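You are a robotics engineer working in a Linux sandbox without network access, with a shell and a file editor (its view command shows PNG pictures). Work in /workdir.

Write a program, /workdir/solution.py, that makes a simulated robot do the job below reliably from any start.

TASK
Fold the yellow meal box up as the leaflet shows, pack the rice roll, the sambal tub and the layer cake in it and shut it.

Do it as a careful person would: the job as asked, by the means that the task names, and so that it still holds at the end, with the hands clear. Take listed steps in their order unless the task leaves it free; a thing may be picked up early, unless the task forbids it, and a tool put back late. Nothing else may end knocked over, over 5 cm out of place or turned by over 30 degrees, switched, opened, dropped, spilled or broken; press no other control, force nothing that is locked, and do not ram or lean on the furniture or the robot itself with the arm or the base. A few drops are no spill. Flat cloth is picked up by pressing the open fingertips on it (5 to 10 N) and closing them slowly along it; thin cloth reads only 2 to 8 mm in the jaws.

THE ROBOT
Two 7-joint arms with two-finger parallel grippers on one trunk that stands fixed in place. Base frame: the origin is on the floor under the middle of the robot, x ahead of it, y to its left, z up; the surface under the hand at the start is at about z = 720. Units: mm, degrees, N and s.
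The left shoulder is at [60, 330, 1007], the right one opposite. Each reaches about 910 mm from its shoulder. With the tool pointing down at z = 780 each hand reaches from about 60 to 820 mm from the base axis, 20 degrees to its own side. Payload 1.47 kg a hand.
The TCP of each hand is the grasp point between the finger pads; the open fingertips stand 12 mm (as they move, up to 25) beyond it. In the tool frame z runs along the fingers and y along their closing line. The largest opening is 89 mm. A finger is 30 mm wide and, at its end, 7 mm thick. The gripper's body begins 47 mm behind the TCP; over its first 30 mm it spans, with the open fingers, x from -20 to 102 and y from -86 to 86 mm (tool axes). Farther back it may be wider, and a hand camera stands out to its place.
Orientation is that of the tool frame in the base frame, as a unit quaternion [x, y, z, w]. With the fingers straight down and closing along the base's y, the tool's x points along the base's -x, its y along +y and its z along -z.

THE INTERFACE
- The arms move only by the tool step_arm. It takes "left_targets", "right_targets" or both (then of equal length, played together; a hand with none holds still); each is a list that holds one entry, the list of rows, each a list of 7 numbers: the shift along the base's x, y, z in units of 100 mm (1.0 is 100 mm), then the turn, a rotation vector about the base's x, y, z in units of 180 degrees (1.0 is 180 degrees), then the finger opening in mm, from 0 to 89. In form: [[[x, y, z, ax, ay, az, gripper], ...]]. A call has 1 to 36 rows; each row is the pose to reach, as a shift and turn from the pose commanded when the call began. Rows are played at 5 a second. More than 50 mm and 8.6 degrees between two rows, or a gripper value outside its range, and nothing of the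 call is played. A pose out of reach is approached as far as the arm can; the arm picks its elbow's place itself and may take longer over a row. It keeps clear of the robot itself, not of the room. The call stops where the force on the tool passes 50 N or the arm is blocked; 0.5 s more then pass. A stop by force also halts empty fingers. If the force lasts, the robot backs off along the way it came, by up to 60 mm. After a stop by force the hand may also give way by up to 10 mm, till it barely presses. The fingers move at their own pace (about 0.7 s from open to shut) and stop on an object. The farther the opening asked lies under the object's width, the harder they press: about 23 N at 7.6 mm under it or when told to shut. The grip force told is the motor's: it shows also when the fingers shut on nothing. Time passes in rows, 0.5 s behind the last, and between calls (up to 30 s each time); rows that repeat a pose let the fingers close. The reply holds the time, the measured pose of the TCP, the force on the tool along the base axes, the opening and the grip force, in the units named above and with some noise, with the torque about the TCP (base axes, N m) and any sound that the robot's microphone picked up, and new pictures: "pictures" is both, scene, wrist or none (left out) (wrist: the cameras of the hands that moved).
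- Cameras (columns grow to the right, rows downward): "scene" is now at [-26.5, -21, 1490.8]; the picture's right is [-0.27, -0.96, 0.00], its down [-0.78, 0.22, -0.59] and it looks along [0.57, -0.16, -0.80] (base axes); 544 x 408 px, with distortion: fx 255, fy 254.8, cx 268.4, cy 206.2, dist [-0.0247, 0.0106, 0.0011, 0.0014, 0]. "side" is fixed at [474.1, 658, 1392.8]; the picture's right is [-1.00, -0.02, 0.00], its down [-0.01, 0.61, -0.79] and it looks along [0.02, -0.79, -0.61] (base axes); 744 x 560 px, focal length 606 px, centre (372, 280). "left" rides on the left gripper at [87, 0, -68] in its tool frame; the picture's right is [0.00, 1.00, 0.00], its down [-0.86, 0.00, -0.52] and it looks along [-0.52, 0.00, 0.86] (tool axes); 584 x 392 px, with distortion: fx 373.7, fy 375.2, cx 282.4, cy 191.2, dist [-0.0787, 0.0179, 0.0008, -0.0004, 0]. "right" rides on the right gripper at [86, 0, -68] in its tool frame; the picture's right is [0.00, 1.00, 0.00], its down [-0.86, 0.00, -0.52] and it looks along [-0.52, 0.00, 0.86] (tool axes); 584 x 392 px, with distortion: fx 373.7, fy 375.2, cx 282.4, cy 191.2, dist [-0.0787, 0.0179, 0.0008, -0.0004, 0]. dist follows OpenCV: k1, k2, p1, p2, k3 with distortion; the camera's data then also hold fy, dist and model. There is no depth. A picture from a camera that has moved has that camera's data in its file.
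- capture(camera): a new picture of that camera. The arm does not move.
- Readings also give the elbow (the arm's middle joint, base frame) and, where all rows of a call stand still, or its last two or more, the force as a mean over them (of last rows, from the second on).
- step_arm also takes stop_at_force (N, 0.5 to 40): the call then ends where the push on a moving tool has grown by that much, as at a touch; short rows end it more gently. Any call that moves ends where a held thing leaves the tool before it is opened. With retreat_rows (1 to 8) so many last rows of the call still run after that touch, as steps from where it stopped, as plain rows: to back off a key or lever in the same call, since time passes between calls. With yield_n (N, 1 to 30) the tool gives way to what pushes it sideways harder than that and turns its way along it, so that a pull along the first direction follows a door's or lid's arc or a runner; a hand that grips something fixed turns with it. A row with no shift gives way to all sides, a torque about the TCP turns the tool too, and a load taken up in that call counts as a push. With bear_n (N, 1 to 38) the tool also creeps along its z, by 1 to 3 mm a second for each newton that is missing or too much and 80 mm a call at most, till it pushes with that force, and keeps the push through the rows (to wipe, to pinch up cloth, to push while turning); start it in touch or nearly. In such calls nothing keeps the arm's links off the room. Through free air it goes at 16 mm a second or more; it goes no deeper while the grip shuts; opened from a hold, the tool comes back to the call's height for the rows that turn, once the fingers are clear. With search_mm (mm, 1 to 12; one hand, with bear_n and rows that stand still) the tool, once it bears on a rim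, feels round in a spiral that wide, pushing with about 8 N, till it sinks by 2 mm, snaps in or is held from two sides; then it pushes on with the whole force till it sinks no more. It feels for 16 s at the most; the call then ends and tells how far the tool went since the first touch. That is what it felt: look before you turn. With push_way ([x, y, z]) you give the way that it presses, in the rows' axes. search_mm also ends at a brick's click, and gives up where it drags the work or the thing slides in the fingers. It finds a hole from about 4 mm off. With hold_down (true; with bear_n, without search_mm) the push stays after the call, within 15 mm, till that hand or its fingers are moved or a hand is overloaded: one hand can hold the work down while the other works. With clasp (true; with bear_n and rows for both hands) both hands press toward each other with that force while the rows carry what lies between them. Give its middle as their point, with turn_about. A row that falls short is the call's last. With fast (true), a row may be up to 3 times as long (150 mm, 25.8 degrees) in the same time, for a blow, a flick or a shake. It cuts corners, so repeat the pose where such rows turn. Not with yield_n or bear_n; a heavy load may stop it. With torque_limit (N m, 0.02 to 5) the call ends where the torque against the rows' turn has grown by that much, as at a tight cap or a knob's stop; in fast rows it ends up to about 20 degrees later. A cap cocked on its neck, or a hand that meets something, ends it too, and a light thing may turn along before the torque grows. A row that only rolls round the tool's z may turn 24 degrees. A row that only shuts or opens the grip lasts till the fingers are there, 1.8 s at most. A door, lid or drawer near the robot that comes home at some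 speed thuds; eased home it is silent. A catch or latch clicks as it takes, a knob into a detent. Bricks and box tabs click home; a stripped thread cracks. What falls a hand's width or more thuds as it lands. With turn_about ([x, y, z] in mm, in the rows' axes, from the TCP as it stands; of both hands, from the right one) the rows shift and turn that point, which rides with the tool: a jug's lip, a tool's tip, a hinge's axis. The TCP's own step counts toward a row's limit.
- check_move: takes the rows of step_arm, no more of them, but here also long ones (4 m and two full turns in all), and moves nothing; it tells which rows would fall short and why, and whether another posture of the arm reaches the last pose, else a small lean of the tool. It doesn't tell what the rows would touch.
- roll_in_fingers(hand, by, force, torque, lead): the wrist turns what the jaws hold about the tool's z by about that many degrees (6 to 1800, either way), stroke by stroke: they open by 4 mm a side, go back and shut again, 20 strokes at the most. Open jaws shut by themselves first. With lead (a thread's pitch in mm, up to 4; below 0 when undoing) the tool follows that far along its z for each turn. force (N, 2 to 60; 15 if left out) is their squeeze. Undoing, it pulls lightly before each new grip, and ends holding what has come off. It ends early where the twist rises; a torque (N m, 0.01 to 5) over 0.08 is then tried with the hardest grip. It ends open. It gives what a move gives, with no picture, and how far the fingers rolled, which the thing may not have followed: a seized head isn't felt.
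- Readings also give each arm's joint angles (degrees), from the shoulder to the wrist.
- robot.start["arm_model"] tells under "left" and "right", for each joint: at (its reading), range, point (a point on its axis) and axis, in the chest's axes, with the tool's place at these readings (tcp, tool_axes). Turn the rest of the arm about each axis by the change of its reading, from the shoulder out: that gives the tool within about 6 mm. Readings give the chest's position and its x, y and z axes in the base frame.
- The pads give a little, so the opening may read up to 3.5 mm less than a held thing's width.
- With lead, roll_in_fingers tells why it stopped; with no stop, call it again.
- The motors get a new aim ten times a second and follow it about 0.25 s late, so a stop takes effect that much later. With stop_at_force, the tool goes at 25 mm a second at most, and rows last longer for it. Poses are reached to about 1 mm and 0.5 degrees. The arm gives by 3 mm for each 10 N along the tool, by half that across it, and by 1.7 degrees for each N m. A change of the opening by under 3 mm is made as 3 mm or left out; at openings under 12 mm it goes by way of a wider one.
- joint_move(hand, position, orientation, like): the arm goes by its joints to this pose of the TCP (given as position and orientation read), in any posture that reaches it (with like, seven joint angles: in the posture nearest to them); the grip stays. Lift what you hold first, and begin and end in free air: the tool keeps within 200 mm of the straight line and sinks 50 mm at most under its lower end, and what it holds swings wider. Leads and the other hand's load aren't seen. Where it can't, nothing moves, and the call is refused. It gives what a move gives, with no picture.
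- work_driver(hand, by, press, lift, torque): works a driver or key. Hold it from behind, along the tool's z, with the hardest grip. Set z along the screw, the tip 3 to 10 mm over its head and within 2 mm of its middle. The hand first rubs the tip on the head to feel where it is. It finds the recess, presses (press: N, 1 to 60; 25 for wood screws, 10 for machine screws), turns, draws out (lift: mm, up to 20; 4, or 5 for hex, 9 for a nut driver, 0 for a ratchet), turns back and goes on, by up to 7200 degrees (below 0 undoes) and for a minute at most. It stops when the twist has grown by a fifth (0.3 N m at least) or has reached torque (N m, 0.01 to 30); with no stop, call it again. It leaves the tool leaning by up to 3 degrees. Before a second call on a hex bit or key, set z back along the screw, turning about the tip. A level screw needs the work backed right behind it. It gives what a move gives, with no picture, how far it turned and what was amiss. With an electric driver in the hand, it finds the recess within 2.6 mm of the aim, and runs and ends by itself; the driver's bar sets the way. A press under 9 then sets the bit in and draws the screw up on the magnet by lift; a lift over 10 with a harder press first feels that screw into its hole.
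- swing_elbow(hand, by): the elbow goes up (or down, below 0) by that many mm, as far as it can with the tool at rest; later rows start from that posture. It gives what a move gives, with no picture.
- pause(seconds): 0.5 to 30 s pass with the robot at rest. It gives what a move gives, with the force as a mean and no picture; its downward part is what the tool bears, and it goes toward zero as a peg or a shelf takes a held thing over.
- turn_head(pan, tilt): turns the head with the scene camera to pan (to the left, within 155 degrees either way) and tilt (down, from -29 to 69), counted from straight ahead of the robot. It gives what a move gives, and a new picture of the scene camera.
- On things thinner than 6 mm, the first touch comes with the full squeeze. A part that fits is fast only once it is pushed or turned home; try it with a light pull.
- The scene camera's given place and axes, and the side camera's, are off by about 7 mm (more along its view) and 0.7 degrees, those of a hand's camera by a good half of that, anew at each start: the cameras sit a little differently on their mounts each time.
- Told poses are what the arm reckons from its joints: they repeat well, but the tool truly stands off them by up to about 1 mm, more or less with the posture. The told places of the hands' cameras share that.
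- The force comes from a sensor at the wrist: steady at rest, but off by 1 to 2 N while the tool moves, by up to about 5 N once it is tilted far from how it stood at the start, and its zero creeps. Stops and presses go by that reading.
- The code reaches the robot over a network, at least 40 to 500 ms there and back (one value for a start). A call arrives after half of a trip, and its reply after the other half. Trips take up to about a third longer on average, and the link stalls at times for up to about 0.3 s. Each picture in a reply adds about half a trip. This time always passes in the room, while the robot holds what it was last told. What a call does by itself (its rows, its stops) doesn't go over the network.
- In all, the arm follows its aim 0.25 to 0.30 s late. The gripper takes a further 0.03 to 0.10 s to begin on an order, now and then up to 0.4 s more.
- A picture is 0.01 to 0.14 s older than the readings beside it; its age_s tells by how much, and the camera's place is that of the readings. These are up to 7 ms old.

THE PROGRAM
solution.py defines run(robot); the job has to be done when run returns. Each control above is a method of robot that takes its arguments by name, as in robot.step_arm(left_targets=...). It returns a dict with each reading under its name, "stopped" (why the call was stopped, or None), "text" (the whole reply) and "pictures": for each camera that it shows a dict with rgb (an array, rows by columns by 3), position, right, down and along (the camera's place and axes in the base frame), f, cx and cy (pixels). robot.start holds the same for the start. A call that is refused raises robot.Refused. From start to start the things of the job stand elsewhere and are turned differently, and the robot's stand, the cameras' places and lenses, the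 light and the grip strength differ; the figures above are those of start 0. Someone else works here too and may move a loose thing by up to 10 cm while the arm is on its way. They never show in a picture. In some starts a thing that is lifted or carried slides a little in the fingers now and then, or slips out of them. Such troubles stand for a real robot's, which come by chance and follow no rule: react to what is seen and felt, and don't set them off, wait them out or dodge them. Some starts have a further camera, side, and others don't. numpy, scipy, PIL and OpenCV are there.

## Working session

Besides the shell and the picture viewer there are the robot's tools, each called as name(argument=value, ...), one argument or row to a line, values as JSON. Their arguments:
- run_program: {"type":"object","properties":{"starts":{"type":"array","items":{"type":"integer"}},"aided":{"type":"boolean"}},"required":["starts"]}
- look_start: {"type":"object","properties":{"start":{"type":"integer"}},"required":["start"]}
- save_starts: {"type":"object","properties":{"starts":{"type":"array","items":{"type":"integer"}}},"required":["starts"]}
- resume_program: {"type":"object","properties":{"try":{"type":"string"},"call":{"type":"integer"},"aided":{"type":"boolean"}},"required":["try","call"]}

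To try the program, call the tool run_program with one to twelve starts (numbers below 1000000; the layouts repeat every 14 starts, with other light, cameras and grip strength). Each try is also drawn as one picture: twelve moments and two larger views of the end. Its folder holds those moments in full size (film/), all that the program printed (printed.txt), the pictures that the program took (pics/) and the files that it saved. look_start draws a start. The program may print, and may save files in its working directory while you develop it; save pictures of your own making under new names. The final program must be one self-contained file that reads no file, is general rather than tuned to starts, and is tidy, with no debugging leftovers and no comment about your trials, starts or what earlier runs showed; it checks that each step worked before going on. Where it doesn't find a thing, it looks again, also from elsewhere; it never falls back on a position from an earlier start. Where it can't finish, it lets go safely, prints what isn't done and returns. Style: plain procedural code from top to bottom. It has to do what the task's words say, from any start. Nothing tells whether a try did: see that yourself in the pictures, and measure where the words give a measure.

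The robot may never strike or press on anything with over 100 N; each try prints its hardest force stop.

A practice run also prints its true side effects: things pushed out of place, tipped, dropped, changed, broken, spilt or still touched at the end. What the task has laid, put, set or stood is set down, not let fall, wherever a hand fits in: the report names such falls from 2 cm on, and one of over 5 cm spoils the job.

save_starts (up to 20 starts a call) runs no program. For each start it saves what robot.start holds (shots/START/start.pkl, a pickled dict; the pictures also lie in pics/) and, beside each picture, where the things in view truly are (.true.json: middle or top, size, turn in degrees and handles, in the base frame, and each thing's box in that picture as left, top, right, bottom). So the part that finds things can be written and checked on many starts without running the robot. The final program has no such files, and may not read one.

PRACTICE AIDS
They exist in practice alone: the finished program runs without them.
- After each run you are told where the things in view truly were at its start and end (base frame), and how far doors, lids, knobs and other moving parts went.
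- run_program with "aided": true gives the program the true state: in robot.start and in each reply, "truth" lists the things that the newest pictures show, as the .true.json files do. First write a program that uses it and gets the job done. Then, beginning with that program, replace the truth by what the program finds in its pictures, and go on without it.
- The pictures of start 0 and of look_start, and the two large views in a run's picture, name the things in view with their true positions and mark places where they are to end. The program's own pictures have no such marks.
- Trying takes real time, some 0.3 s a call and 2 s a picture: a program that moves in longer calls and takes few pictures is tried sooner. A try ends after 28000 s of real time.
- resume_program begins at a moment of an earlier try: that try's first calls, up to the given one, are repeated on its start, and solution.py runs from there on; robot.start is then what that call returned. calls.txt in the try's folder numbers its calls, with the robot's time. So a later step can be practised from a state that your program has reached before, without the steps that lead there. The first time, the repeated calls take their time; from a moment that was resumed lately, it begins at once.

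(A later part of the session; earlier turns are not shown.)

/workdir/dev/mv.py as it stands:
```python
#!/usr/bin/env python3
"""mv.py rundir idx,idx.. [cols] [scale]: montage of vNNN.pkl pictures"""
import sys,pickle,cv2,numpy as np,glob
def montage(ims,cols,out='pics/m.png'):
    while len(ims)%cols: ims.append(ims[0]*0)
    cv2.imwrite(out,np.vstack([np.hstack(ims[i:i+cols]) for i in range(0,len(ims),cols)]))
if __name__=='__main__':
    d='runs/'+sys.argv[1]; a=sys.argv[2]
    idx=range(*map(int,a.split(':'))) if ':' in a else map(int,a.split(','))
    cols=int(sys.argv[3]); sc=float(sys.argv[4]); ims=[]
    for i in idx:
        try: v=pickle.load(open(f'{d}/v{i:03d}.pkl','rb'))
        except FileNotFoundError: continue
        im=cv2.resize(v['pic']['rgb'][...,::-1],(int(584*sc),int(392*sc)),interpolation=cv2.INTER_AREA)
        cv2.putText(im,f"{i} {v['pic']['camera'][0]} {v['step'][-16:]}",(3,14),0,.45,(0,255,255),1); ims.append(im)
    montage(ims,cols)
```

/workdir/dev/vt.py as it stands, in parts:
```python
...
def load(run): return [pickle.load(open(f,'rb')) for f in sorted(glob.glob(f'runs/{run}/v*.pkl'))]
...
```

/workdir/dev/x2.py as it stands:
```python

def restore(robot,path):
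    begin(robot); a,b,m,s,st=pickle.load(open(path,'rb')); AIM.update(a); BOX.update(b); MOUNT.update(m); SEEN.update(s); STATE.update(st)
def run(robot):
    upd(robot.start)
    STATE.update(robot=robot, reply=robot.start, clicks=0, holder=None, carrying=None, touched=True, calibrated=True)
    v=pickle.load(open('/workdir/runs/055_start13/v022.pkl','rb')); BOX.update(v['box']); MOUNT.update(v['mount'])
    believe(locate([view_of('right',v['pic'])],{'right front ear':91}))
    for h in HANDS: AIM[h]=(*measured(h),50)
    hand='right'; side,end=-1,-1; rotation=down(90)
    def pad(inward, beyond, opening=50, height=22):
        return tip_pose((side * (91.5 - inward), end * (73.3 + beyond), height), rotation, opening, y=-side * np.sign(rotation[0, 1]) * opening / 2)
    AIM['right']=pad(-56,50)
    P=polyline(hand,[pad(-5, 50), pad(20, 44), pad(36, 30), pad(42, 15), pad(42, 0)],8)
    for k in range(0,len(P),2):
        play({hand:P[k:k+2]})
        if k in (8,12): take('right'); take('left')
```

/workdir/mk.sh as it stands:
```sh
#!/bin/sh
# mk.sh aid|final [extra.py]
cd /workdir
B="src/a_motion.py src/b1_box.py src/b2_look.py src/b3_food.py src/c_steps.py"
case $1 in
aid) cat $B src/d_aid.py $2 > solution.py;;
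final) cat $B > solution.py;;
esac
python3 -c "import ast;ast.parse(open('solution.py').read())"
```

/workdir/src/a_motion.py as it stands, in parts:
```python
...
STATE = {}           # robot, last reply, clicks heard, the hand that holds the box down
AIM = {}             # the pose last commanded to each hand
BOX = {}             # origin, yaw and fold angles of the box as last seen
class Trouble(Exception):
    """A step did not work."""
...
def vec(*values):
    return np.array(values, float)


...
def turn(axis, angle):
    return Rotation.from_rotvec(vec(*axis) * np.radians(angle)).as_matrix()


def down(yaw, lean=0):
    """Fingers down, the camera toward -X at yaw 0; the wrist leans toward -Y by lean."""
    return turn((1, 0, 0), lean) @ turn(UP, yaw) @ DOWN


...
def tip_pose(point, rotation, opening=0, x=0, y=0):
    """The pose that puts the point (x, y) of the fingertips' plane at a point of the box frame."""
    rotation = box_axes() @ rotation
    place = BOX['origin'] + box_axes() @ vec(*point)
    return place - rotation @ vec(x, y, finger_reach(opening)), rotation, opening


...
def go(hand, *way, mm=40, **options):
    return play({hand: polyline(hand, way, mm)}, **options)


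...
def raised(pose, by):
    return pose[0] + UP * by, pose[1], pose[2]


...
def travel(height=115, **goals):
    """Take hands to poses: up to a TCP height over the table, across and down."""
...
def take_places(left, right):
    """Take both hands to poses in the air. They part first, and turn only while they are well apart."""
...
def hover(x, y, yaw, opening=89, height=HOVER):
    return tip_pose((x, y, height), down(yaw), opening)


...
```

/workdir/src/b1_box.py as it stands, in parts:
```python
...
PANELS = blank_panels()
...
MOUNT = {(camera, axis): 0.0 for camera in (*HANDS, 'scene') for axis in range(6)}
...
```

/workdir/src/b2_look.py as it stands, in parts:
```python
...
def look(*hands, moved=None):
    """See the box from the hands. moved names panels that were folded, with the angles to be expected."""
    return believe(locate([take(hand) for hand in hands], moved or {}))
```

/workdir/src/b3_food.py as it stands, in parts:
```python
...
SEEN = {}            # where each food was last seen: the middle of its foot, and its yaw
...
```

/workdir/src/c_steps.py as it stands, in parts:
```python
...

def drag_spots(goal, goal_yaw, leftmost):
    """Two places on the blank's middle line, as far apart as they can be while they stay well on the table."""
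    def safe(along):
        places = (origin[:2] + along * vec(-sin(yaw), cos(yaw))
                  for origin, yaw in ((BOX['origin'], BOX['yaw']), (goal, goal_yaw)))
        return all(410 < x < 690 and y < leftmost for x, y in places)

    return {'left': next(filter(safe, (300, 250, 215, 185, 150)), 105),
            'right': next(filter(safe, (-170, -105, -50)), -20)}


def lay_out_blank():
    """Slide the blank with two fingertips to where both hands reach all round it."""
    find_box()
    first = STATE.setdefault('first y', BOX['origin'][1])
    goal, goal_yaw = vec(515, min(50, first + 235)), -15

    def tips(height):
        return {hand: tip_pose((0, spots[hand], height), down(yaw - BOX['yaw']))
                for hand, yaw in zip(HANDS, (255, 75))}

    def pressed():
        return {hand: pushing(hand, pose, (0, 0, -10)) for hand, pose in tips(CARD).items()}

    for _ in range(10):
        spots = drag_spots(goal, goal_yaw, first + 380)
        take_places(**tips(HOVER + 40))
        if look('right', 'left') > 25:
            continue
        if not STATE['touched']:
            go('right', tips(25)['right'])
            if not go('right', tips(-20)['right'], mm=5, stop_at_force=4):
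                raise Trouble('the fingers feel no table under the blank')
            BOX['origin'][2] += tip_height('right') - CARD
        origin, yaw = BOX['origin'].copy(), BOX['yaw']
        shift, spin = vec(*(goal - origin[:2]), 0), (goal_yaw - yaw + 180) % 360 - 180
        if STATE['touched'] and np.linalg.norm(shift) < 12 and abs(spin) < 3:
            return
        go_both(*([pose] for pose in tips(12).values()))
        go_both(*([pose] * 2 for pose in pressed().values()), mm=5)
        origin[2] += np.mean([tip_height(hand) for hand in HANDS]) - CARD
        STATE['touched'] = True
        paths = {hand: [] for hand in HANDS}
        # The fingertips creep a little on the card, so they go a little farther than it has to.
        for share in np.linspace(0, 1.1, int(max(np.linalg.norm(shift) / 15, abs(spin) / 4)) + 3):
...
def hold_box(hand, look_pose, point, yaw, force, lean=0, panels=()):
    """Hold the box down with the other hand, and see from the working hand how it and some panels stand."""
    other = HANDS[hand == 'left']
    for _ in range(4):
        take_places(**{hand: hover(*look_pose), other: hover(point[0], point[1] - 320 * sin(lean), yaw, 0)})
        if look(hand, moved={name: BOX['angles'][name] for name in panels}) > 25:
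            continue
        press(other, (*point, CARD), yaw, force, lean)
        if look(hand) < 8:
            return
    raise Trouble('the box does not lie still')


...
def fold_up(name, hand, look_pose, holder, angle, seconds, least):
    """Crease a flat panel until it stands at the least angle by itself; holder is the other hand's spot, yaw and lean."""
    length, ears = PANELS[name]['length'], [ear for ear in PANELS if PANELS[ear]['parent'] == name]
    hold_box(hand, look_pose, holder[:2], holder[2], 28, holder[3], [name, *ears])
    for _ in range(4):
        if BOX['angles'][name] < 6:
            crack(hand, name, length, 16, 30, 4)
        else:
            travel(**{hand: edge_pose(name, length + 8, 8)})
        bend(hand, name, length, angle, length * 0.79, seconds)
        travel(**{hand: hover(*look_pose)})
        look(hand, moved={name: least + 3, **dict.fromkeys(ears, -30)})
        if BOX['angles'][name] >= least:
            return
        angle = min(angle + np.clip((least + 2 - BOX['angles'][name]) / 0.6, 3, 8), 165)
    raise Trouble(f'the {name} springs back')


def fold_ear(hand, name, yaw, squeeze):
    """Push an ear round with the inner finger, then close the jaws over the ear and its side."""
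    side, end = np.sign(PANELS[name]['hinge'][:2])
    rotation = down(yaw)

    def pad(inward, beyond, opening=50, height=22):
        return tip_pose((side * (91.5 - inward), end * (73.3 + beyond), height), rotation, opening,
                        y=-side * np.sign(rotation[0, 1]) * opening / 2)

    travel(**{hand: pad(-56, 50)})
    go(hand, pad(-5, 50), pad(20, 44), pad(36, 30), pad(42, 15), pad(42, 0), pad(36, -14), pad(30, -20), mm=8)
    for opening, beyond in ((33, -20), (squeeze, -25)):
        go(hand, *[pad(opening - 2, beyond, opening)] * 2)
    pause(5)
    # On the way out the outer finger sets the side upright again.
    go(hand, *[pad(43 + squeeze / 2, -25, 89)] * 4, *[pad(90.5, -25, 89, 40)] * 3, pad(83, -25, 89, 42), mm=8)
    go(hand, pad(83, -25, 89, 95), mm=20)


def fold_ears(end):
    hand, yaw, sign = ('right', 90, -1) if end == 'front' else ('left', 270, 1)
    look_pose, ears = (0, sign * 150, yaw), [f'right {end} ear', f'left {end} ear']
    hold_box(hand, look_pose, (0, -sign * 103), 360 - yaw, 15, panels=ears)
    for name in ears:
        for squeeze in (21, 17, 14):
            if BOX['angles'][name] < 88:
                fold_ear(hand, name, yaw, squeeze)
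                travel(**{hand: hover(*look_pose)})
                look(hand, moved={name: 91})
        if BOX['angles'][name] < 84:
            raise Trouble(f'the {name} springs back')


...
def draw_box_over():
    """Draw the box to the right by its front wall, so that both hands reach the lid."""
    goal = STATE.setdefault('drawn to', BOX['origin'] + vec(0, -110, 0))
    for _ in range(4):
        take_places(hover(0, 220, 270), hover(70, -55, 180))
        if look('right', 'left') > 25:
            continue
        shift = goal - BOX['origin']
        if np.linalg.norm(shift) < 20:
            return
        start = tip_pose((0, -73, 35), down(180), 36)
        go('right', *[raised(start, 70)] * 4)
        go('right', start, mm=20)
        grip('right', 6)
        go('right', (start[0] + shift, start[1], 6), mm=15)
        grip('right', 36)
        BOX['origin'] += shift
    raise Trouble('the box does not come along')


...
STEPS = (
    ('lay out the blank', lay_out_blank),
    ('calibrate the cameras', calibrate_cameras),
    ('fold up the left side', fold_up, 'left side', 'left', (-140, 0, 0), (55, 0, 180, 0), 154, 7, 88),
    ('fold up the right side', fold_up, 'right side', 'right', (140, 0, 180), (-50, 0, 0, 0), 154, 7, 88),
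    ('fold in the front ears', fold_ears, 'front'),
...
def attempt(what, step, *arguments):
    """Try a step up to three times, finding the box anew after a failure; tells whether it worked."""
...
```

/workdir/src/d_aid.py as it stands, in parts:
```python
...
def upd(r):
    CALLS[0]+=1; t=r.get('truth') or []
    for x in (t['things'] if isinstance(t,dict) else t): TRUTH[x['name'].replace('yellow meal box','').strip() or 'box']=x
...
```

resume_program(
  try="055_start13",
  call=110,
  aided=true,
)

```text
start 13: the program ran to its end; ended at 235 s after 14 calls; force stops 0; side effects: meal box is still touched; meal box left front ear is still touched; picture: runs/056_start13/film.png
truly, at the start (base frame, mm): yellow meal box middle [466.0, -213.0, 721.0], turned 12.0 degrees; rice roll middle [574.0, -623.0, 738.0], turned -95.0 degrees; yellow meal box inside top [466.0, -211.0, 723.0], turned 12.0 degrees; sambal tub middle [499.0, -616.0, 738.0], turned -95.0 degrees; layer cake middle [424.0, -610.0, 738.0], turned -95.0 degrees; yellow meal box back wall middle [445.0, -109.0, 721.0], turned to -0.0 degrees (shut 90.0, open 0.0); yellow meal box lid middle [425.0, -11.0, 721.0], turned to -0.0 degrees (shut 90.0, open 0.0); yellow meal box right back ear middle [564.0, -88.0, 721.0], turned to 0.0 degrees (shut 90.0, open 0.0); yellow meal box right lid wing middle [531.0, 14.0, 721.0], turned to 0.0 degrees (shut 90.0, open 0.0); yellow meal box left back ear middle [328.0, -136.0, 721.0], turned to 0.0 degrees (shut 90.0, open 0.0); yellow meal box left lid wing middle [317.0, -29.0, 721.0], turned to 0.0 degrees (shut 90.0, open 0.0); yellow meal box right side middle [584.0, -189.0, 721.0], turned to -0.0 degrees (shut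 90.0, open 0.0); yellow meal box lid flap middle [406.0, 83.0, 721.0], turned to -0.0 degrees (shut 90.0, open 0.0); yellow meal box left side middle [348.0, -237.0, 721.0], turned to -0.0 degrees (shut 90.0, open 0.0); yellow meal box left front ear middle [369.0, -337.0, 721.0], turned to -0.0 degrees (shut 90.0, open 0.0); yellow meal box front wall middle [487.0, -316.0, 721.0], turned to -0.0 degrees (shut 90.0, open 0.0)
truly, at the end (base frame, mm): yellow meal box middle [535.0, 38.0, 728.0], turned -13.0 degrees; rice roll middle [574.0, -623.0, 738.0], turned -95.0 degrees; yellow meal box inside top [535.0, 39.0, 730.0], turned -13.0 degrees; sambal tub middle [499.0, -616.0, 738.0], turned -95.0 degrees; layer cake middle [424.0, -610.0, 738.0], turned -95.0 degrees; yellow meal box left front ear middle [453.0, -37.0, 757.0], turned to 45.5 degrees (shut 90.0, open 0.0); yellow meal box back wall middle [559.0, 140.0, 721.0], turned to 5.1 degrees (shut 90.0, open 0.0); yellow meal box left back ear middle [468.0, 159.0, 751.0], turned to -24.0 degrees (shut 90.0, open 0.0); yellow meal box front wall middle [511.0, -64.0, 729.0], turned to -17.9 degrees (shut 90.0, open 0.0); yellow meal box wall top middle [503.0, -95.0, 722.0], turned to 6.8 degrees (shut 90.0, open 0.0); yellow meal box left side middle [456.0, 59.0, 756.0], turned to 108.5 degrees (shut 90.0, open 0.0); yellow meal box right back ear middle [663.0, 109.0, 749.0], turned to -36.8 degrees (shut 90.0, open 0.0); yellow meal box inner wall middle [496.0, -126.0, 721.0], turned to 6.0 degrees (shut 90.0, open 0.0); yellow meal box lid middle [583.0, 238.0, 721.0], turned to -0.0 degrees (shut 90.0, open 0.0); yellow meal box right side middle [624.0, 19.0, 757.0], turned to 91.9 degrees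 (shut 90.0, open 0.0); yellow meal box right front ear middle [579.0, -43.0, 762.0], turned to 93.3 degrees (shut 90.0, open 0.0)
truly, parts that move: yellow meal box back wall turns from 90 (shut) to 0 (open) degrees: -0 at the start, -0 to 5.1 on the way, 5.1 at the end; yellow meal box lid turns from 90 (shut) to 0 (open) degrees: -0 at the start, -0 to -0 on the way, -0 at the end; yellow meal box right back ear turns from 90 (shut) to 0 (open) degrees: 0 at the start, -68.2 to 0 on the way, -36.8 at the end; yellow meal box right lid wing turns from 90 (shut) to 0 (open) degrees: 0 at the start, 0 to 0.1 on the way, 0.1 at the end; yellow meal box left back ear turns from 90 (shut) to 0 (open) degrees: 0 at the start, -47.6 to 0 on the way, -24 at the end; yellow meal box left lid wing turns from 90 (shut) to 0 (open) degrees: 0 at the start, 0 to 0.1 on the way, 0.1 at the end; yellow meal box right side turns from 90 (shut) to 0 (open) degrees: -0 at the start, -0 to 157.9 on the way, 91.9 at the end; yellow meal box lid flap turns from 90 (shut) to 0 (open) degrees: -0 at the start, -0 to -0 on the way, 0 at the end
```

```bash
cd /workdir; cut -c1-200 runs/056_start13/trace.txt | sed 's/Lbe=.. Rbe=...//; s/Rs=92//; s/Rfe=..//'; ls runs/056_start13/pics | head -20; python3 dev/mv.py 056_start13 0:4 2 1.2
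```

```text
2 224s  l[-2,103,2]F[-3,1,15]g0/22 r[-158,-123,22]F[0,0,0]g50/0 Ls=89  Lfe=-24 Lbe=-24 Rbe=-37 T=1 box=[0, 0, 1],-0.7,0  
3 225s  l[-2,103,2]F[-3,1,15]g0/22 r[-144,-122,22]F[0,0,0]g50/0 Ls=89  Lfe=-12 Lbe=-24 Rbe=-37 T=1 box=[0, 0, 1],-0.7,0  
4 226s  l[-2,103,2]F[-3,1,15]g0/22 r[-130,-122,22]F[-1,0,0]g50/0 Ls=90  Lfe=2 Lbe=-24 Rbe=-37 T=1 box=[0, 0, 1],-0.7,0  
5 227s  l[-1,103,2]F[-3,1,15]g0/22 r[-116,-121,22]F[-1,0,0]g50/0 Ls=91  Lfe=21 Lbe=-24 Rbe=-37 T=1 box=[0, 0, 1],-0.7,0  
6 228s  l[-1,103,2]F[-3,1,14]g0/22 r[-104,-118,22]F[-3,-1,1]g50/0 Ls=96  Lfe=31 Lbe=-24 Rbe=-37 F=-2 T=1 B=1 box=[1, 0, 2],-0.7,1  
9 230s  l[0,104,2]F[0,2,13]g0/22 r[-93,-115,22]F[-3,-5,2]g50/0 Ls=102  Lfe=33 Lbe=-24 Rbe=-37 F=-6 T=3 I=1 B=2 box=[2, 1, 4],0.3,2  
10 231s  l[0,106,2]F[2,4,13]g0/22 r[-83,-108,22]F[-5,-10,6]g50/0 Ls=104  Lfe=40 Lbe=-24 Rbe=-37 F=-10 T=4 I=3 B=3 box=[6, 4, 5],1.3,3  
13 233s  l[1,108,2]F[2,6,13]g0/23 r[-77,-101,22]F[-4,-15,7]g51/0 Ls=108  Lfe=43  Lbe=-24 Rbe=-37 F=-16 T=6 I=5 B=4 box=[7, 8, 7],2.3,4  
14 234s  l[0,108,3]F[1,7,14]g0/22 r[-74,-88,22]F[-4,-16,8]g51/0 Ls=109  Lfe=45  Lbe=-24 Rbe=-37 F=-18 T=7 I=6 B=5 box=[11, 17, 8],1.3,5  
15 235s  l[2,111,3]F[2,9,14]g0/22 r[-75,-80,22]F[-5,-14,8]g51/0 Ls=108  Lfe=46  Lbe=-24 Rbe=-37 F=-18 T=7 I=6 B=5 box=[12, 25, 8],1.3,5  
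142_right.json
142_right.png
143_left.json
143_left.png
146_right.json
146_right.png
147_left.json
147_left.png
```

View /workdir/pics/m.png

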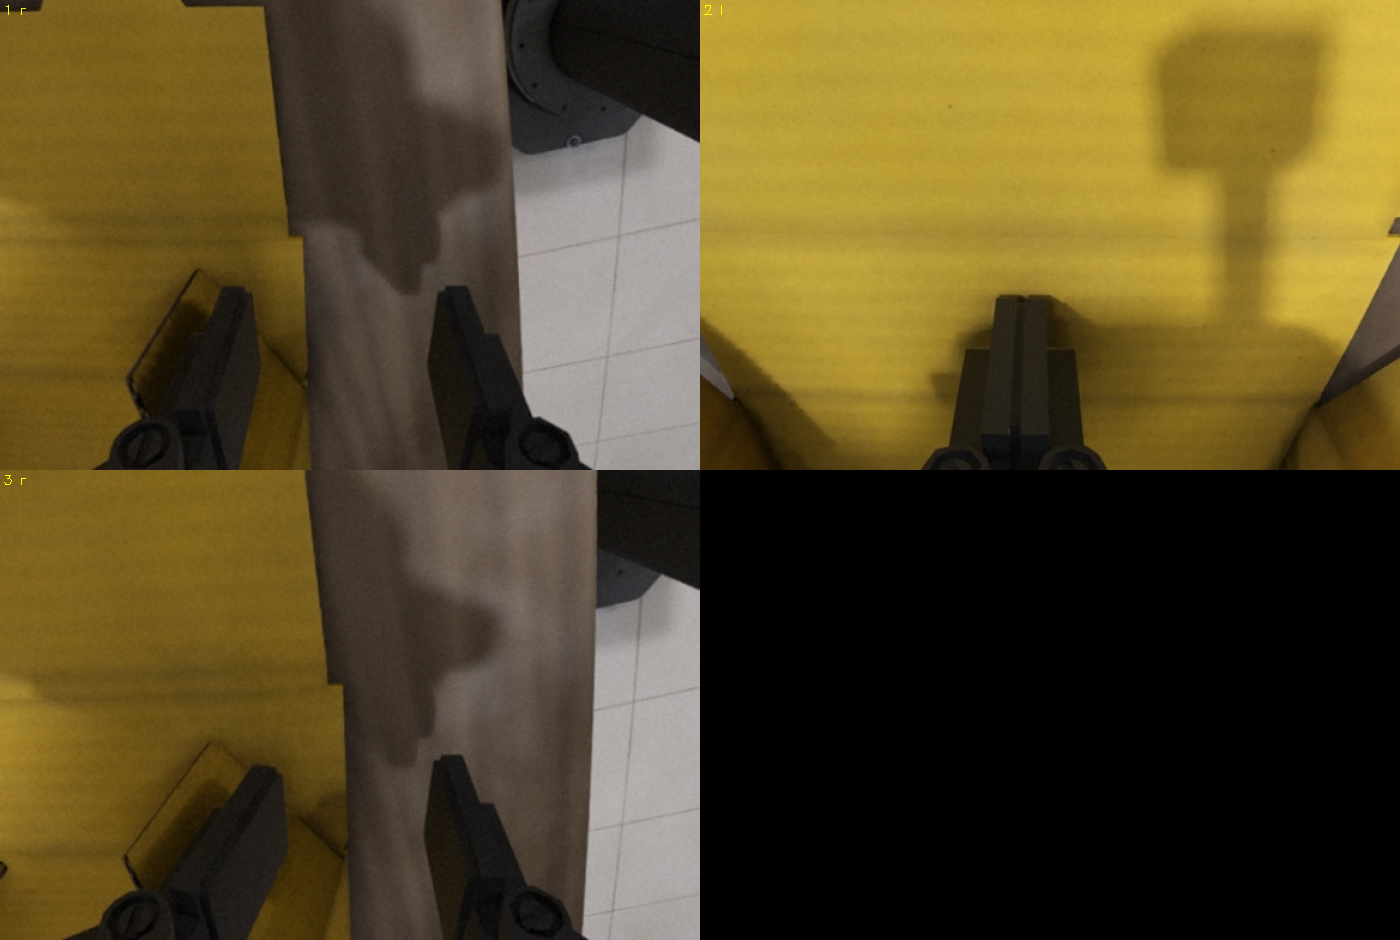

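```bash
cd /workdir
python3 - <<'E'
s=open('src/c_steps.py').read()
s=s.replace('''    first = STATE.setdefault('first y', BOX['origin'][1])
    goal, goal_yaw = vec(515, min(50, first + 235)), -15
''','''    first = STATE.setdefault('first y', BOX['origin'][1])
    goal = STATE['work place'] = vec(WORK_X, min(45, first + 235))
''')
s=s.replace("drag_spots(goal, goal_yaw, first + 380)","drag_spots(goal, first + 380)").replace("def drag_spots(goal, goal_yaw, leftmost)","def drag_spots(goal, leftmost)").replace("(goal, goal_yaw)))","(goal, WORK_YAW)))").replace("(goal_yaw - yaw + 180)","(WORK_YAW - yaw + 180)")
s=s.replace("np.linalg.norm(shift) < 12 and abs(spin) < 3","np.linalg.norm(shift) < 10 and abs(spin) < 2.5")
s=s.replace('''def drag_spots''','''WORK_X, WORK_YAW = 503, -14      # where both hands reach all round the box


def drag_spots''',1)
old=s[s.index("    goal = STATE.setdefault('drawn to'"):s.index("    raise Trouble('the box does not come along')")]
new='''    goal = vec(*STATE['work place'] - (0, 105), BOX['origin'][2])

    def wall(opening):
        return tip_pose((0, -73, 35), down(180), opening)

    for _ in range(5):
        take_places(hover(0, 220, 270), hover(70, -55, 180))
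        if look('right', 'left') > 25:
            continue
        if np.linalg.norm(goal - BOX['origin']) < 10 and abs(WORK_YAW - BOX['yaw']) < 2.5:
            return
        go('right', *[raised(wall(36), 70)] * 4)
        go('right', wall(36), mm=20)
        go('right', wall(6))
        BOX.update(origin=goal.copy(), yaw=WORK_YAW)
        go('right', wall(6), wall(6), mm=15)
        go('right', wall(36))
'''
s=s.replace(old,new)
old=s[s.index("    side, end = np.sign(PANELS[name]['hinge'][:2])"):s.index("    for opening, beyond in ((33, -20)")]
new='''    side, end = np.sign(PANELS[name]['hinge'][:2])

    def pad(inward, beyond, opening=50, height=22, lean=0):
        rotation = turn((0, side, 0), lean) @ down(yaw)
        return tip_pose((side * (91.5 - inward), end * (73.3 + beyond), height), rotation, opening,
                        y=-side * np.sign(rotation[0, 1]) * opening / 2)

    travel(**{hand: pad(-56, 50, 24, lean=8)})
    # The fingertip leads, for a push high up would tip the side over and jam the ear on the card below.
    if go(hand, pad(-20, 50, 24, lean=22), pad(0, 50, 24, lean=25), pad(24, 46, 24, lean=25), pad(38, 34, 36, lean=14),
          *[pad(42, 22, lean=4)] * 2, pad(42, 15), pad(42, 0), pad(36, -14), pad(30, -20), mm=8, stop_at_force=12):
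        raise Trouble(f'the {name} jams')
'''
s=s.replace(old,new)
s=s.replace('''    hold_box(hand, look_pose, (0, -sign * 103), 360 - yaw, 15, panels=ears)
    for name in ears:
        for squeeze in (21, 17, 14):
            if BOX['angles'][name] < 88:
                fold_ear(hand, name, yaw, squeeze)
                travel(**{hand: hover(*look_pose)})
                look(hand, moved={name: 91})
''','''    hold = hand, look_pose, (0, -sign * 103), 360 - yaw, 15
    hold_box(*hold, panels=ears)
    for name in ears:
        for squeeze in (21, 17, 14):
            if BOX['angles'][name] < 88:
                fold_ear(hand, name, yaw, squeeze)
                travel(**{hand: hover(*look_pose)})
                if look(hand, moved={name: 91}) > 12:
                    hold_box(*hold)
''')
s=s.replace('''    hold_box(hand, look_pose, holder[:2], holder[2], 28, holder[3], [name, *ears])
    for _ in range(4):
        if BOX['angles'][name] < 6:''','''    for _ in range(4):
        hold_box(hand, look_pose, holder[:2], holder[2], 28, holder[3], [name, *ears])
        if BOX['angles'][name] < 6:''')
open('src/c_steps.py','w').write(s)
E
./mk.sh aid; python3 dev/mock.py | tail -3; cat > dev/x0.py <<'E'

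def restore(robot,path):
    upd(robot.start); CALLS[0]=0
    a,b,m,s,st=pickle.load(open('/workdir/runs/'+path,'rb')); AIM.update(a); BOX.update(b); MOUNT.update(m); SEEN.update(s); STATE.update(st,robot=robot,reply=robot.start)
    STATE.setdefault('work place',vec(WORK_X, min(45, STATE['first y'] + 235)))
def steps(a,b):
    for step in STEPS[a:b]:
        if not attempt(*step): print('FAILED',step[0]); return
E
cat dev/x0.py > dev/x2.py; cat >> dev/x2.py <<'E'
def run(robot):
    restore(robot,'055_start13/state89.pkl'); steps(4,6)
E
ls runs/055_start13/state*; ./mk.sh aid dev/x2.py
```

```text
The box is folded, packed and shut.
calls 294 time 694.6999999999989
runs/055_start13/state125.pkl
runs/055_start13/state137.pkl
runs/055_start13/state167.pkl
runs/055_start13/state229.pkl
runs/055_start13/state249.pkl
runs/055_start13/state270.pkl
runs/055_start13/state293.pkl
runs/055_start13/state31.pkl
runs/055_start13/state314.pkl
runs/055_start13/state332.pkl
runs/055_start13/state357.pkl
runs/055_start13/state379.pkl
runs/055_start13/state399.pkl
runs/055_start13/state435.pkl
runs/055_start13/state50.pkl
runs/055_start13/state69.pkl
runs/055_start13/state89.pkl
```

resume_program(
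  try="055_start13",
  call=89,
  aided=true,
)

```text
start 13: the program ran to its end; ended at 273 s after 50 calls; force stops 0; side effects: none; picture: runs/057_start13/film.png
truly, at the start (base frame, mm): yellow meal box middle [466.0, -213.0, 721.0], turned 12.0 degrees; rice roll middle [574.0, -623.0, 738.0], turned -95.0 degrees; yellow meal box inside top [466.0, -211.0, 723.0], turned 12.0 degrees; sambal tub middle [499.0, -616.0, 738.0], turned -95.0 degrees; layer cake middle [424.0, -610.0, 738.0], turned -95.0 degrees; yellow meal box back wall middle [445.0, -109.0, 721.0], turned to -0.0 degrees (shut 90.0, open 0.0); yellow meal box lid middle [425.0, -11.0, 721.0], turned to -0.0 degrees (shut 90.0, open 0.0); yellow meal box right back ear middle [564.0, -88.0, 721.0], turned to 0.0 degrees (shut 90.0, open 0.0); yellow meal box right lid wing middle [531.0, 14.0, 721.0], turned to 0.0 degrees (shut 90.0, open 0.0); yellow meal box left back ear middle [328.0, -136.0, 721.0], turned to 0.0 degrees (shut 90.0, open 0.0); yellow meal box left lid wing middle [317.0, -29.0, 721.0], turned to 0.0 degrees (shut 90.0, open 0.0); yellow meal box right side middle [584.0, -189.0, 721.0], turned to -0.0 degrees (shut 90.0, open 0.0); yellow meal box lid flap middle [406.0, 83.0, 721.0], turned to -0.0 degrees (shut 90.0, open 0.0); yellow meal box left side middle [348.0, -237.0, 721.0], turned to -0.0 degrees (shut 90.0, open 0.0); yellow meal box left front ear middle [369.0, -337.0, 721.0], turned to -0.0 degrees (shut 90.0, open 0.0); yellow meal box front wall middle [487.0, -316.0, 721.0], turned to -0.0 degrees (shut 90.0, open 0.0)
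truly, at the end (base frame, mm): yellow meal box middle [516.0, 17.0, 722.0], turned -14.0 degrees; rice roll middle [574.0, -623.0, 738.0], turned -95.0 degrees; yellow meal box inside top [516.0, 18.0, 723.0], turned -14.0 degrees; sambal tub middle [499.0, -616.0, 738.0], turned -95.0 degrees; layer cake middle [424.0, -610.0, 738.0], turned -95.0 degrees; yellow meal box right back ear middle [642.0, 86.0, 751.0], turned to -30.1 degrees (shut 90.0, open 0.0); yellow meal box right front ear middle [557.0, -68.0, 749.0], turned to 92.0 degrees (shut 90.0, open 0.0); yellow meal box left front ear middle [438.0, -37.0, 751.0], turned to 93.2 degrees (shut 90.0, open 0.0); yellow meal box front wall middle [489.0, -86.0, 721.0], turned to -0.0 degrees (shut 90.0, open 0.0); yellow meal box wall top middle [481.0, -117.0, 722.0], turned to 0.5 degrees (shut 90.0, open 0.0); yellow meal box inner wall middle [473.0, -148.0, 722.0], turned to 0.3 degrees (shut 90.0, open 0.0); yellow meal box right lid wing middle [674.0, 192.0, 722.0], turned to 0.1 degrees (shut 90.0, open 0.0); yellow meal box right side middle [604.0, -6.0, 751.0], turned to 91.9 degrees (shut 90.0, open 0.0); yellow meal box left side middle [427.0, 40.0, 751.0], turned to 89.7 degrees (shut 90.0, open 0.0); yellow meal box back wall middle [542.0, 119.0, 722.0], turned to 0.0 degrees (shut 90.0, open 0.0); yellow meal box lid middle [567.0, 217.0, 721.0], turned to -0.0 degrees (shut 90.0, open 0.0)
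truly, parts that move: yellow meal box back wall turns from 90 (shut) to 0 (open) degrees: -0 at the start, -0 to 0.2 on the way, 0 at the end; yellow meal box lid turns from 90 (shut) to 0 (open) degrees: -0 at the start, -0 to -0 on the way, -0 at the end; yellow meal box right back ear turns from 90 (shut) to 0 (open) degrees: 0 at the start, -68.2 to 0 on the way, -30.1 at the end; yellow meal box right lid wing turns from 90 (shut) to 0 (open) degrees: 0 at the start, 0 to 0.1 on the way, 0.1 at the end; yellow meal box left back ear turns from 90 (shut) to 0 (open) degrees: 0 at the start, -47.6 to 0 on the way, -24 at the end; yellow meal box left lid wing turns from 90 (shut) to 0 (open) degrees: 0 at the start, 0 to 0.1 on the way, 0.1 at the end; yellow meal box right side turns from 90 (shut) to 0 (open) degrees: -0 at the start, -0 to 157.9 on the way, 91.9 at the end; yellow meal box lid flap turns from 90 (shut) to 0 (open) degrees: -0 at the start, -0 to -0 on the way, 0 at the end
Trying to fold in the back ears: a pose is out of reach
The hands could not be taken clear: a pose is out of reach
Trying to fold in the back ears: a pose is out of reach
The hands could not be taken clear: a pose is out of reach
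Trying to fold in the back ears: a pose is out of reach
FAILED fold in the back ears
```

```bash
cd /workdir; grep -v keep_elbow runs/057_start13/trace.txt | sed 's/Lbe=... //; s/ l\[.*\] *F\[.*\]g0\/2[0-9] r/ r/; s/out of reach, approached as far as the arm can//' | cut -c1-250 | sed -n '8,40p'; sed -n '30,38p' runs/057_start13/q.txt
```

```text
10 193s press<hold_box r[0,-150,130]F[0,0,0]g89/0 Ls=89 Rs=93 Lfe=-24 Rfe=-37 Rbe=-37 box=[0, -1, 1],-0.1,0  
12 196s travel<fold_ear r[158,-123,21]F[0,0,0]g24/0 Ls=89 Rs=93 Lfe=-24 Rfe=-37 Rbe=-37 box=[0, -1, 1],-0.1,0  
13 203s fold_ear<fold_ears r[85,-53,22]F[-1,0,0]g50/0 Ls=89 Rs=88 Lfe=-24 Rfe=139 Rbe=-37 box=[0, -1, 1],-0.1,0  
14 204s fold_ear<fold_ears r[77,-53,22]F[1,0,0]g34/1 Ls=89 Rs=91 Lfe=-24 Rfe=140 Rbe=-37 box=[0, -1, 2],-0.1,0  
15 206s fold_ear<fold_ears r[82,-47,22]F[0,0,0]g21/1 Ls=89 Rs=92 Lfe=-24 Rfe=157 Rbe=-37 box=[0, -1, 2],-0.1,0  
16 212s pause<fold_ear r[82,-47,22]F[0,0,0]g21/1 Ls=89 Rs=92 Lfe=-24 Rfe=157 Rbe=-37 box=[0, -1, 2],-0.1,0  
17 215s fold_ear<fold_ears r[52,-48,42]F[-1,0,0]g89/0 Ls=89 Rs=92 Lfe=-24 Rfe=92 Rbe=-37 box=[-1, -1, 1],-1.1,0  
18 217s fold_ear<fold_ears r[52,-48,95]F[-1,0,0]g89/0 Ls=89 Rs=92 Lfe=-24 Rfe=92 Rbe=-37 box=[-1, -1, 1],-1.1,0  
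19 219s travel<fold_ears r[-1,-149,130]F[0,0,0]g89/0 Ls=89 Rs=92 Lfe=-24 Rfe=92 Rbe=-37 box=[-1, -1, 1],-1.1,0  
21 222s travel<fold_ear r[-160,-122,20]F[0,0,0]g24/0 Ls=89 Rs=92 Lfe=-24 Rfe=92 Rbe=-37 box=[0, 0, 1],-0.5,0  
22 229s fold_ear<fold_ears r[-87,-53,22]F[0,-1,1]g50/0 Ls=88 Rs=92 Lfe=142 Rfe=92 Rbe=-37 box=[0, 0, 2],-0.5,0  
23 230s fold_ear<fold_ears r[-77,-53,22]F[-1,-1,0]g33/0 Ls=88 Rs=92 Lfe=141 Rfe=92 Rbe=-37 box=[0, 0, 2],-0.5,0  
24 232s fold_ear<fold_ears r[-84,-48,22]F[0,0,0]g20/0 Ls=87 Rs=92 Lfe=158 Rfe=92 Rbe=-37 box=[0, 0, 2],-0.5,0  
25 238s pause<fold_ear r[-84,-48,22]F[-1,0,0]g20/1 Ls=88 Rs=92 Lfe=158 Rfe=92 Rbe=-37 box=[0, 0, 2],-0.5,0  
26 241s fold_ear<fold_ears r[-53,-48,42]F[0,0,0]g89/0 Ls=90 Rs=92 Lfe=93 Rfe=92 Rbe=-37 box=[0, 0, 2],-0.5,0  
27 243s fold_ear<fold_ears r[-54,-47,95]F[0,0,0]g89/0 Ls=90 Rs=92 Lfe=93 Rfe=92 Rbe=-37 box=[0, 0, 2],-0.5,0  
28 244s travel<fold_ears r[-1,-150,130]F[-1,0,0]g89/0 Ls=90 Rs=92 Lfe=93 Rfe=92 Rbe=-37 box=[0, 0, 2],-0.5,0  
== fold in the back ears
30 247s lift_hands<take_places r[-2,-150,130]F[-1,0,0]g89/0 Ls=90 Rs=92 Lfe=93 Rfe=92 Rbe=-37 box=[-1, -1, 2],-0.6,0  
31 248s lift_hands<take_places r[-2,-150,138]F[0,0,0]g89/0 Ls=90 Rs=92 Lfe=93 Rfe=92 Rbe=-37 box=[-1, -1, 2],-0.6,0  
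32 249s take_places<hold_box r[-2,-150,138]F[0,0,0]g89/0 Ls=90 Rs=92 Lfe=93 Rfe=92 Rbe=-37 box=[-1, -1, 2],-0.6,0  
33 252s travel<take_places l[-11,191,130]F[0,0,0]g89/0 r[10,-144,130]F[-1,0,0]g0/23 Ls=90 Rs=92 Lfe=93 Rfe=92 Rbe=-37 box=[-1, -1, 2],-0.6,0  
35 254s take_places<hold_box l[0,150,130]F[0,0,0]g89/0 r[-1,-103,130]F[-1,0,0]g0/23 Ls=90 Rs=92 Lfe=93 Rfe=92 Rbe=-37 box=[-1, -1, 2],-0.6,0  
37 258s travel<press l[2,150,130]F[0,0,0]g89/0 r[0,-103,11]F[0,0,0]g0/23 Ls=90 Rs=92 Lfe=93 Rfe=92 Rbe=-37 box=[0, 0, 2],-1.0,0  
39 260s press<hold_box l[1,150,130]F[0,0,0]g89/0 r[-2,-103,3]F[-3,-3,18]g0/22 Ls=90 Rs=92 Lfe=93 Rfe=92 Rbe=-37 box=[0, 0, 2],-1.0,0  
41 264s travel<fold_ear l[158,123,20]F[0,0,0]g24/0 r[-2,-103,3]F[-3,-3,19]g0/22 Ls=90 Rs=92 Lfe=93 Rfe=92 Rbe=-37 box=[0, 0, 2],-1.0,0  
42 265s fold_ear<fold_ears l[154,123,20]F[0,0,0]g24/0 r[-2,-103,3]F[-3,-3,18]g0/22 Ls=90 Rs=92 Lfe=93 Rfe=92 Rbe=-37 box=[0, 0, 2],-1.0,0 left hand : row 1 (row 1: the arm is stretched; short by 3.0 mm and 2.0 degrees) 
43 266s lift_hands<let_go l[155,123,20]F[0,0,0]g24/0 r[0,-102,13]F[0,0,0]g0/23 Ls=90 Rs=92 Lfe=93 Rfe=92 Rbe=-37 box=[0, 0, 2],-1.0,0  
44 268s lift_hands<let_go l[153,123,58]F[0,0,0]g50/0 r[0,-102,89]F[0,0,0]g0/23 Ls=90 Rs=92 Lfe=93 Rfe=92 Rbe=-30 box=[-1, 0, 2],0.0,0 left hand : row 2 (row 2: the arm is stretched; short by 34.0 mm and 0.0 degrees) 
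== fold in the back ears
46 269s lift_hands<take_places l[138,121,93]F[0,0,0]g50/0 r[-15,-105,126]F[0,0,0]g0/22 Ls=90 Rs=92 Lfe=93 Rfe=92 Rbe=-30 box=[-16, -2, 2],0.0,0 left hand : row 2 (row 2: the arm is stretched; short by 35.0 mm and 0.0 degrees) 
47 270s lift_hands<let_go l[136,122,104]F[0,0,0]g50/0 r[-15,-105,125]F[0,0,0]g0/23 Ls=90 Rs=92 Lfe=93 Rfe=92 Rbe=-30 box=[-16, -2, 2],0.0,0 left hand : row 1 (row 1: the arm is stretched; short by 23.0 mm and 0.0 degrees) 
== fold in the back ears
34 [34.0, 16.2, -21.1, 115.9, 7.7, 49.5, 84.3] [176.9, 274.0, 1274.9] [56.8, 9.8, -32.2, 123.0, 6.8, 49.0, 125.0] [135.1, -267.0, 1288.0]
35 [36.6, 18.2, -19.3, 112.9, 7.8, 50.4, 88.9] [181.9, 260.9, 1269.8] [58.4, 13.3, -29.8, 118.5, 8.5, 50.2, 128.3] [141.1, -248.0, 1282.1]
37 [36.6, 18.2, -19.2, 113.0, 7.8, 50.3, 88.9] [181.1, 261.2, 1270.1] [55.4, 28.1, -25.6, 121.5, 20.9, 34.6, 119.2] [180.9, -195.0, 1242.8]
38 [36.6, 18.2, -19.2, 113.0, 7.8, 50.3, 88.9] [181.1, 261.2, 1270.1] [41.8, 25.8, -11.8, 122.2, 9.2, 32.8, 127.4] [196.9, -221.9, 1248.1]
39 [36.6, 18.2, -19.2, 113.0, 7.8, 50.3, 88.9] [181.1, 261.2, 1270.1] [41.6, 26.8, -11.5, 122.2, 9.8, 32.2, 127.0] [199.9, -220.0, 1245.1]
41 [20.1, 85.6, -6.8, 10.3, 7.4, 92.3, 95.0] [340.0, 234.0, 977.9] [41.6, 26.8, -11.5, 122.2, 9.8, 32.1, 127.0] [199.9, -220.0, 1245.1]
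42 [21.2, 77.3, -7.1, 25.5, 7.7, 87.1, 94.1] [339.1, 227.8, 1020.0] [41.6, 26.8, -11.5, 122.2, 9.8, 32.1, 127.0] [199.9, -220.0, 1245.1]
43 [21.3, 76.7, -7.2, 26.7, 7.8, 86.5, 94.1] [338.9, 228.1, 1023.9] [41.7, 25.7, -11.9, 121.7, 9.4, 33.7, 127.2] [197.2, -223.0, 1248.9]
44 [20.6, 74.0, -4.2, 25.7, 4.9, 90.0, 94.8] [339.2, 229.9, 1038.1] [43.3, 16.2, -14.0, 120.6, 5.8, 43.8, 129.8] [163.9, -250.0, 1273.9]
```

```bash
cd /workdir; python3 - <<'E'
import pickle,glob,numpy as np
for d in sorted(glob.glob('runs/05[01235]_*')):
    V=[pickle.load(open(f,'rb')) for f in sorted(glob.glob(d+'/v*.pkl'))]
    if not V: continue
    out=[]; last={}
    for i,v in enumerate(V):
        for k in ('box','rice roll','sambal tub','layer cake','serving tray'):
            if k in v['truth']:
                p=np.array(v['truth'][k]['centre'][:2])
                if k in last and np.linalg.norm(p-last[k])>8 and not (k!='box' and v['step'].endswith(k) and np.linalg.norm(p-last['box'])<70): out.append(f"{k[:4]}@{i+1}{v['step'][-5:]}:{np.round(p-last[k]).astype(int).tolist()}")
                last[k]=p
    print(d[5:],' '.join(o for o in out if 'over' not in o))
E
grep -h "sh[0-9][0-9]" runs/05[35]_*/looks.txt | awk '{print $1,$2,$3,$4,$5,$6,$7}' | grep -v "blank" | head
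```

```text
050_start13 box@4blank:[39, 179] box@8blank:[10, 55]
050_start4 box@4blank:[40, 77]
050_start8 box@4blank:[19, 229] box@6blank:[12, 1]
051_start1 box@4blank:[-52, 44] box@30 wing:[0, -110]
051_start11 box@4blank:[-101, 125] box@8blank:[-18, 14] box@36 wing:[0, -110]
051_start13 box@4blank:[51, 233] box@32 wing:[0, -111]
051_start4 box@4blank:[41, 76] box@32 wing:[0, -110]
051_start7 box@4blank:[29, 147] box@32 wing:[-1, -109]
051_start8 box@4blank:[21, 225] box@6blank:[10, 5] box@32 wing:[0, -111]
053_start12 box@4blank:[-1, 237]
053_start2 box@4blank:[5, 191]
053_start5 box@4blank:[-80, 8] box@36 wing:[8, -3]
053_start9 box@4blank:[-96, 25]
055_start10 box@4blank:[-65, 64]
055_start13 box@4blank:[50, 229] box@23 ears:[33, 41]
055_start2 box@4blank:[5, 191]
055_start3 box@4blank:[-26, 65]
055_start6 box@4blank:[-101, 70]
055_start8 box@4blank:[23, 225] box@8blank:[11, 7]
055_start9 box@4blank:[-97, 24]
v23 the front ears sup96/129 sh54 e0.6,1.5,0.3
v25 the front ears sup90/149 sh16 e1.2,0.5,0.2
v40 the right wing sup98/161 sh10 e-0.4,0.6,-0.7
```

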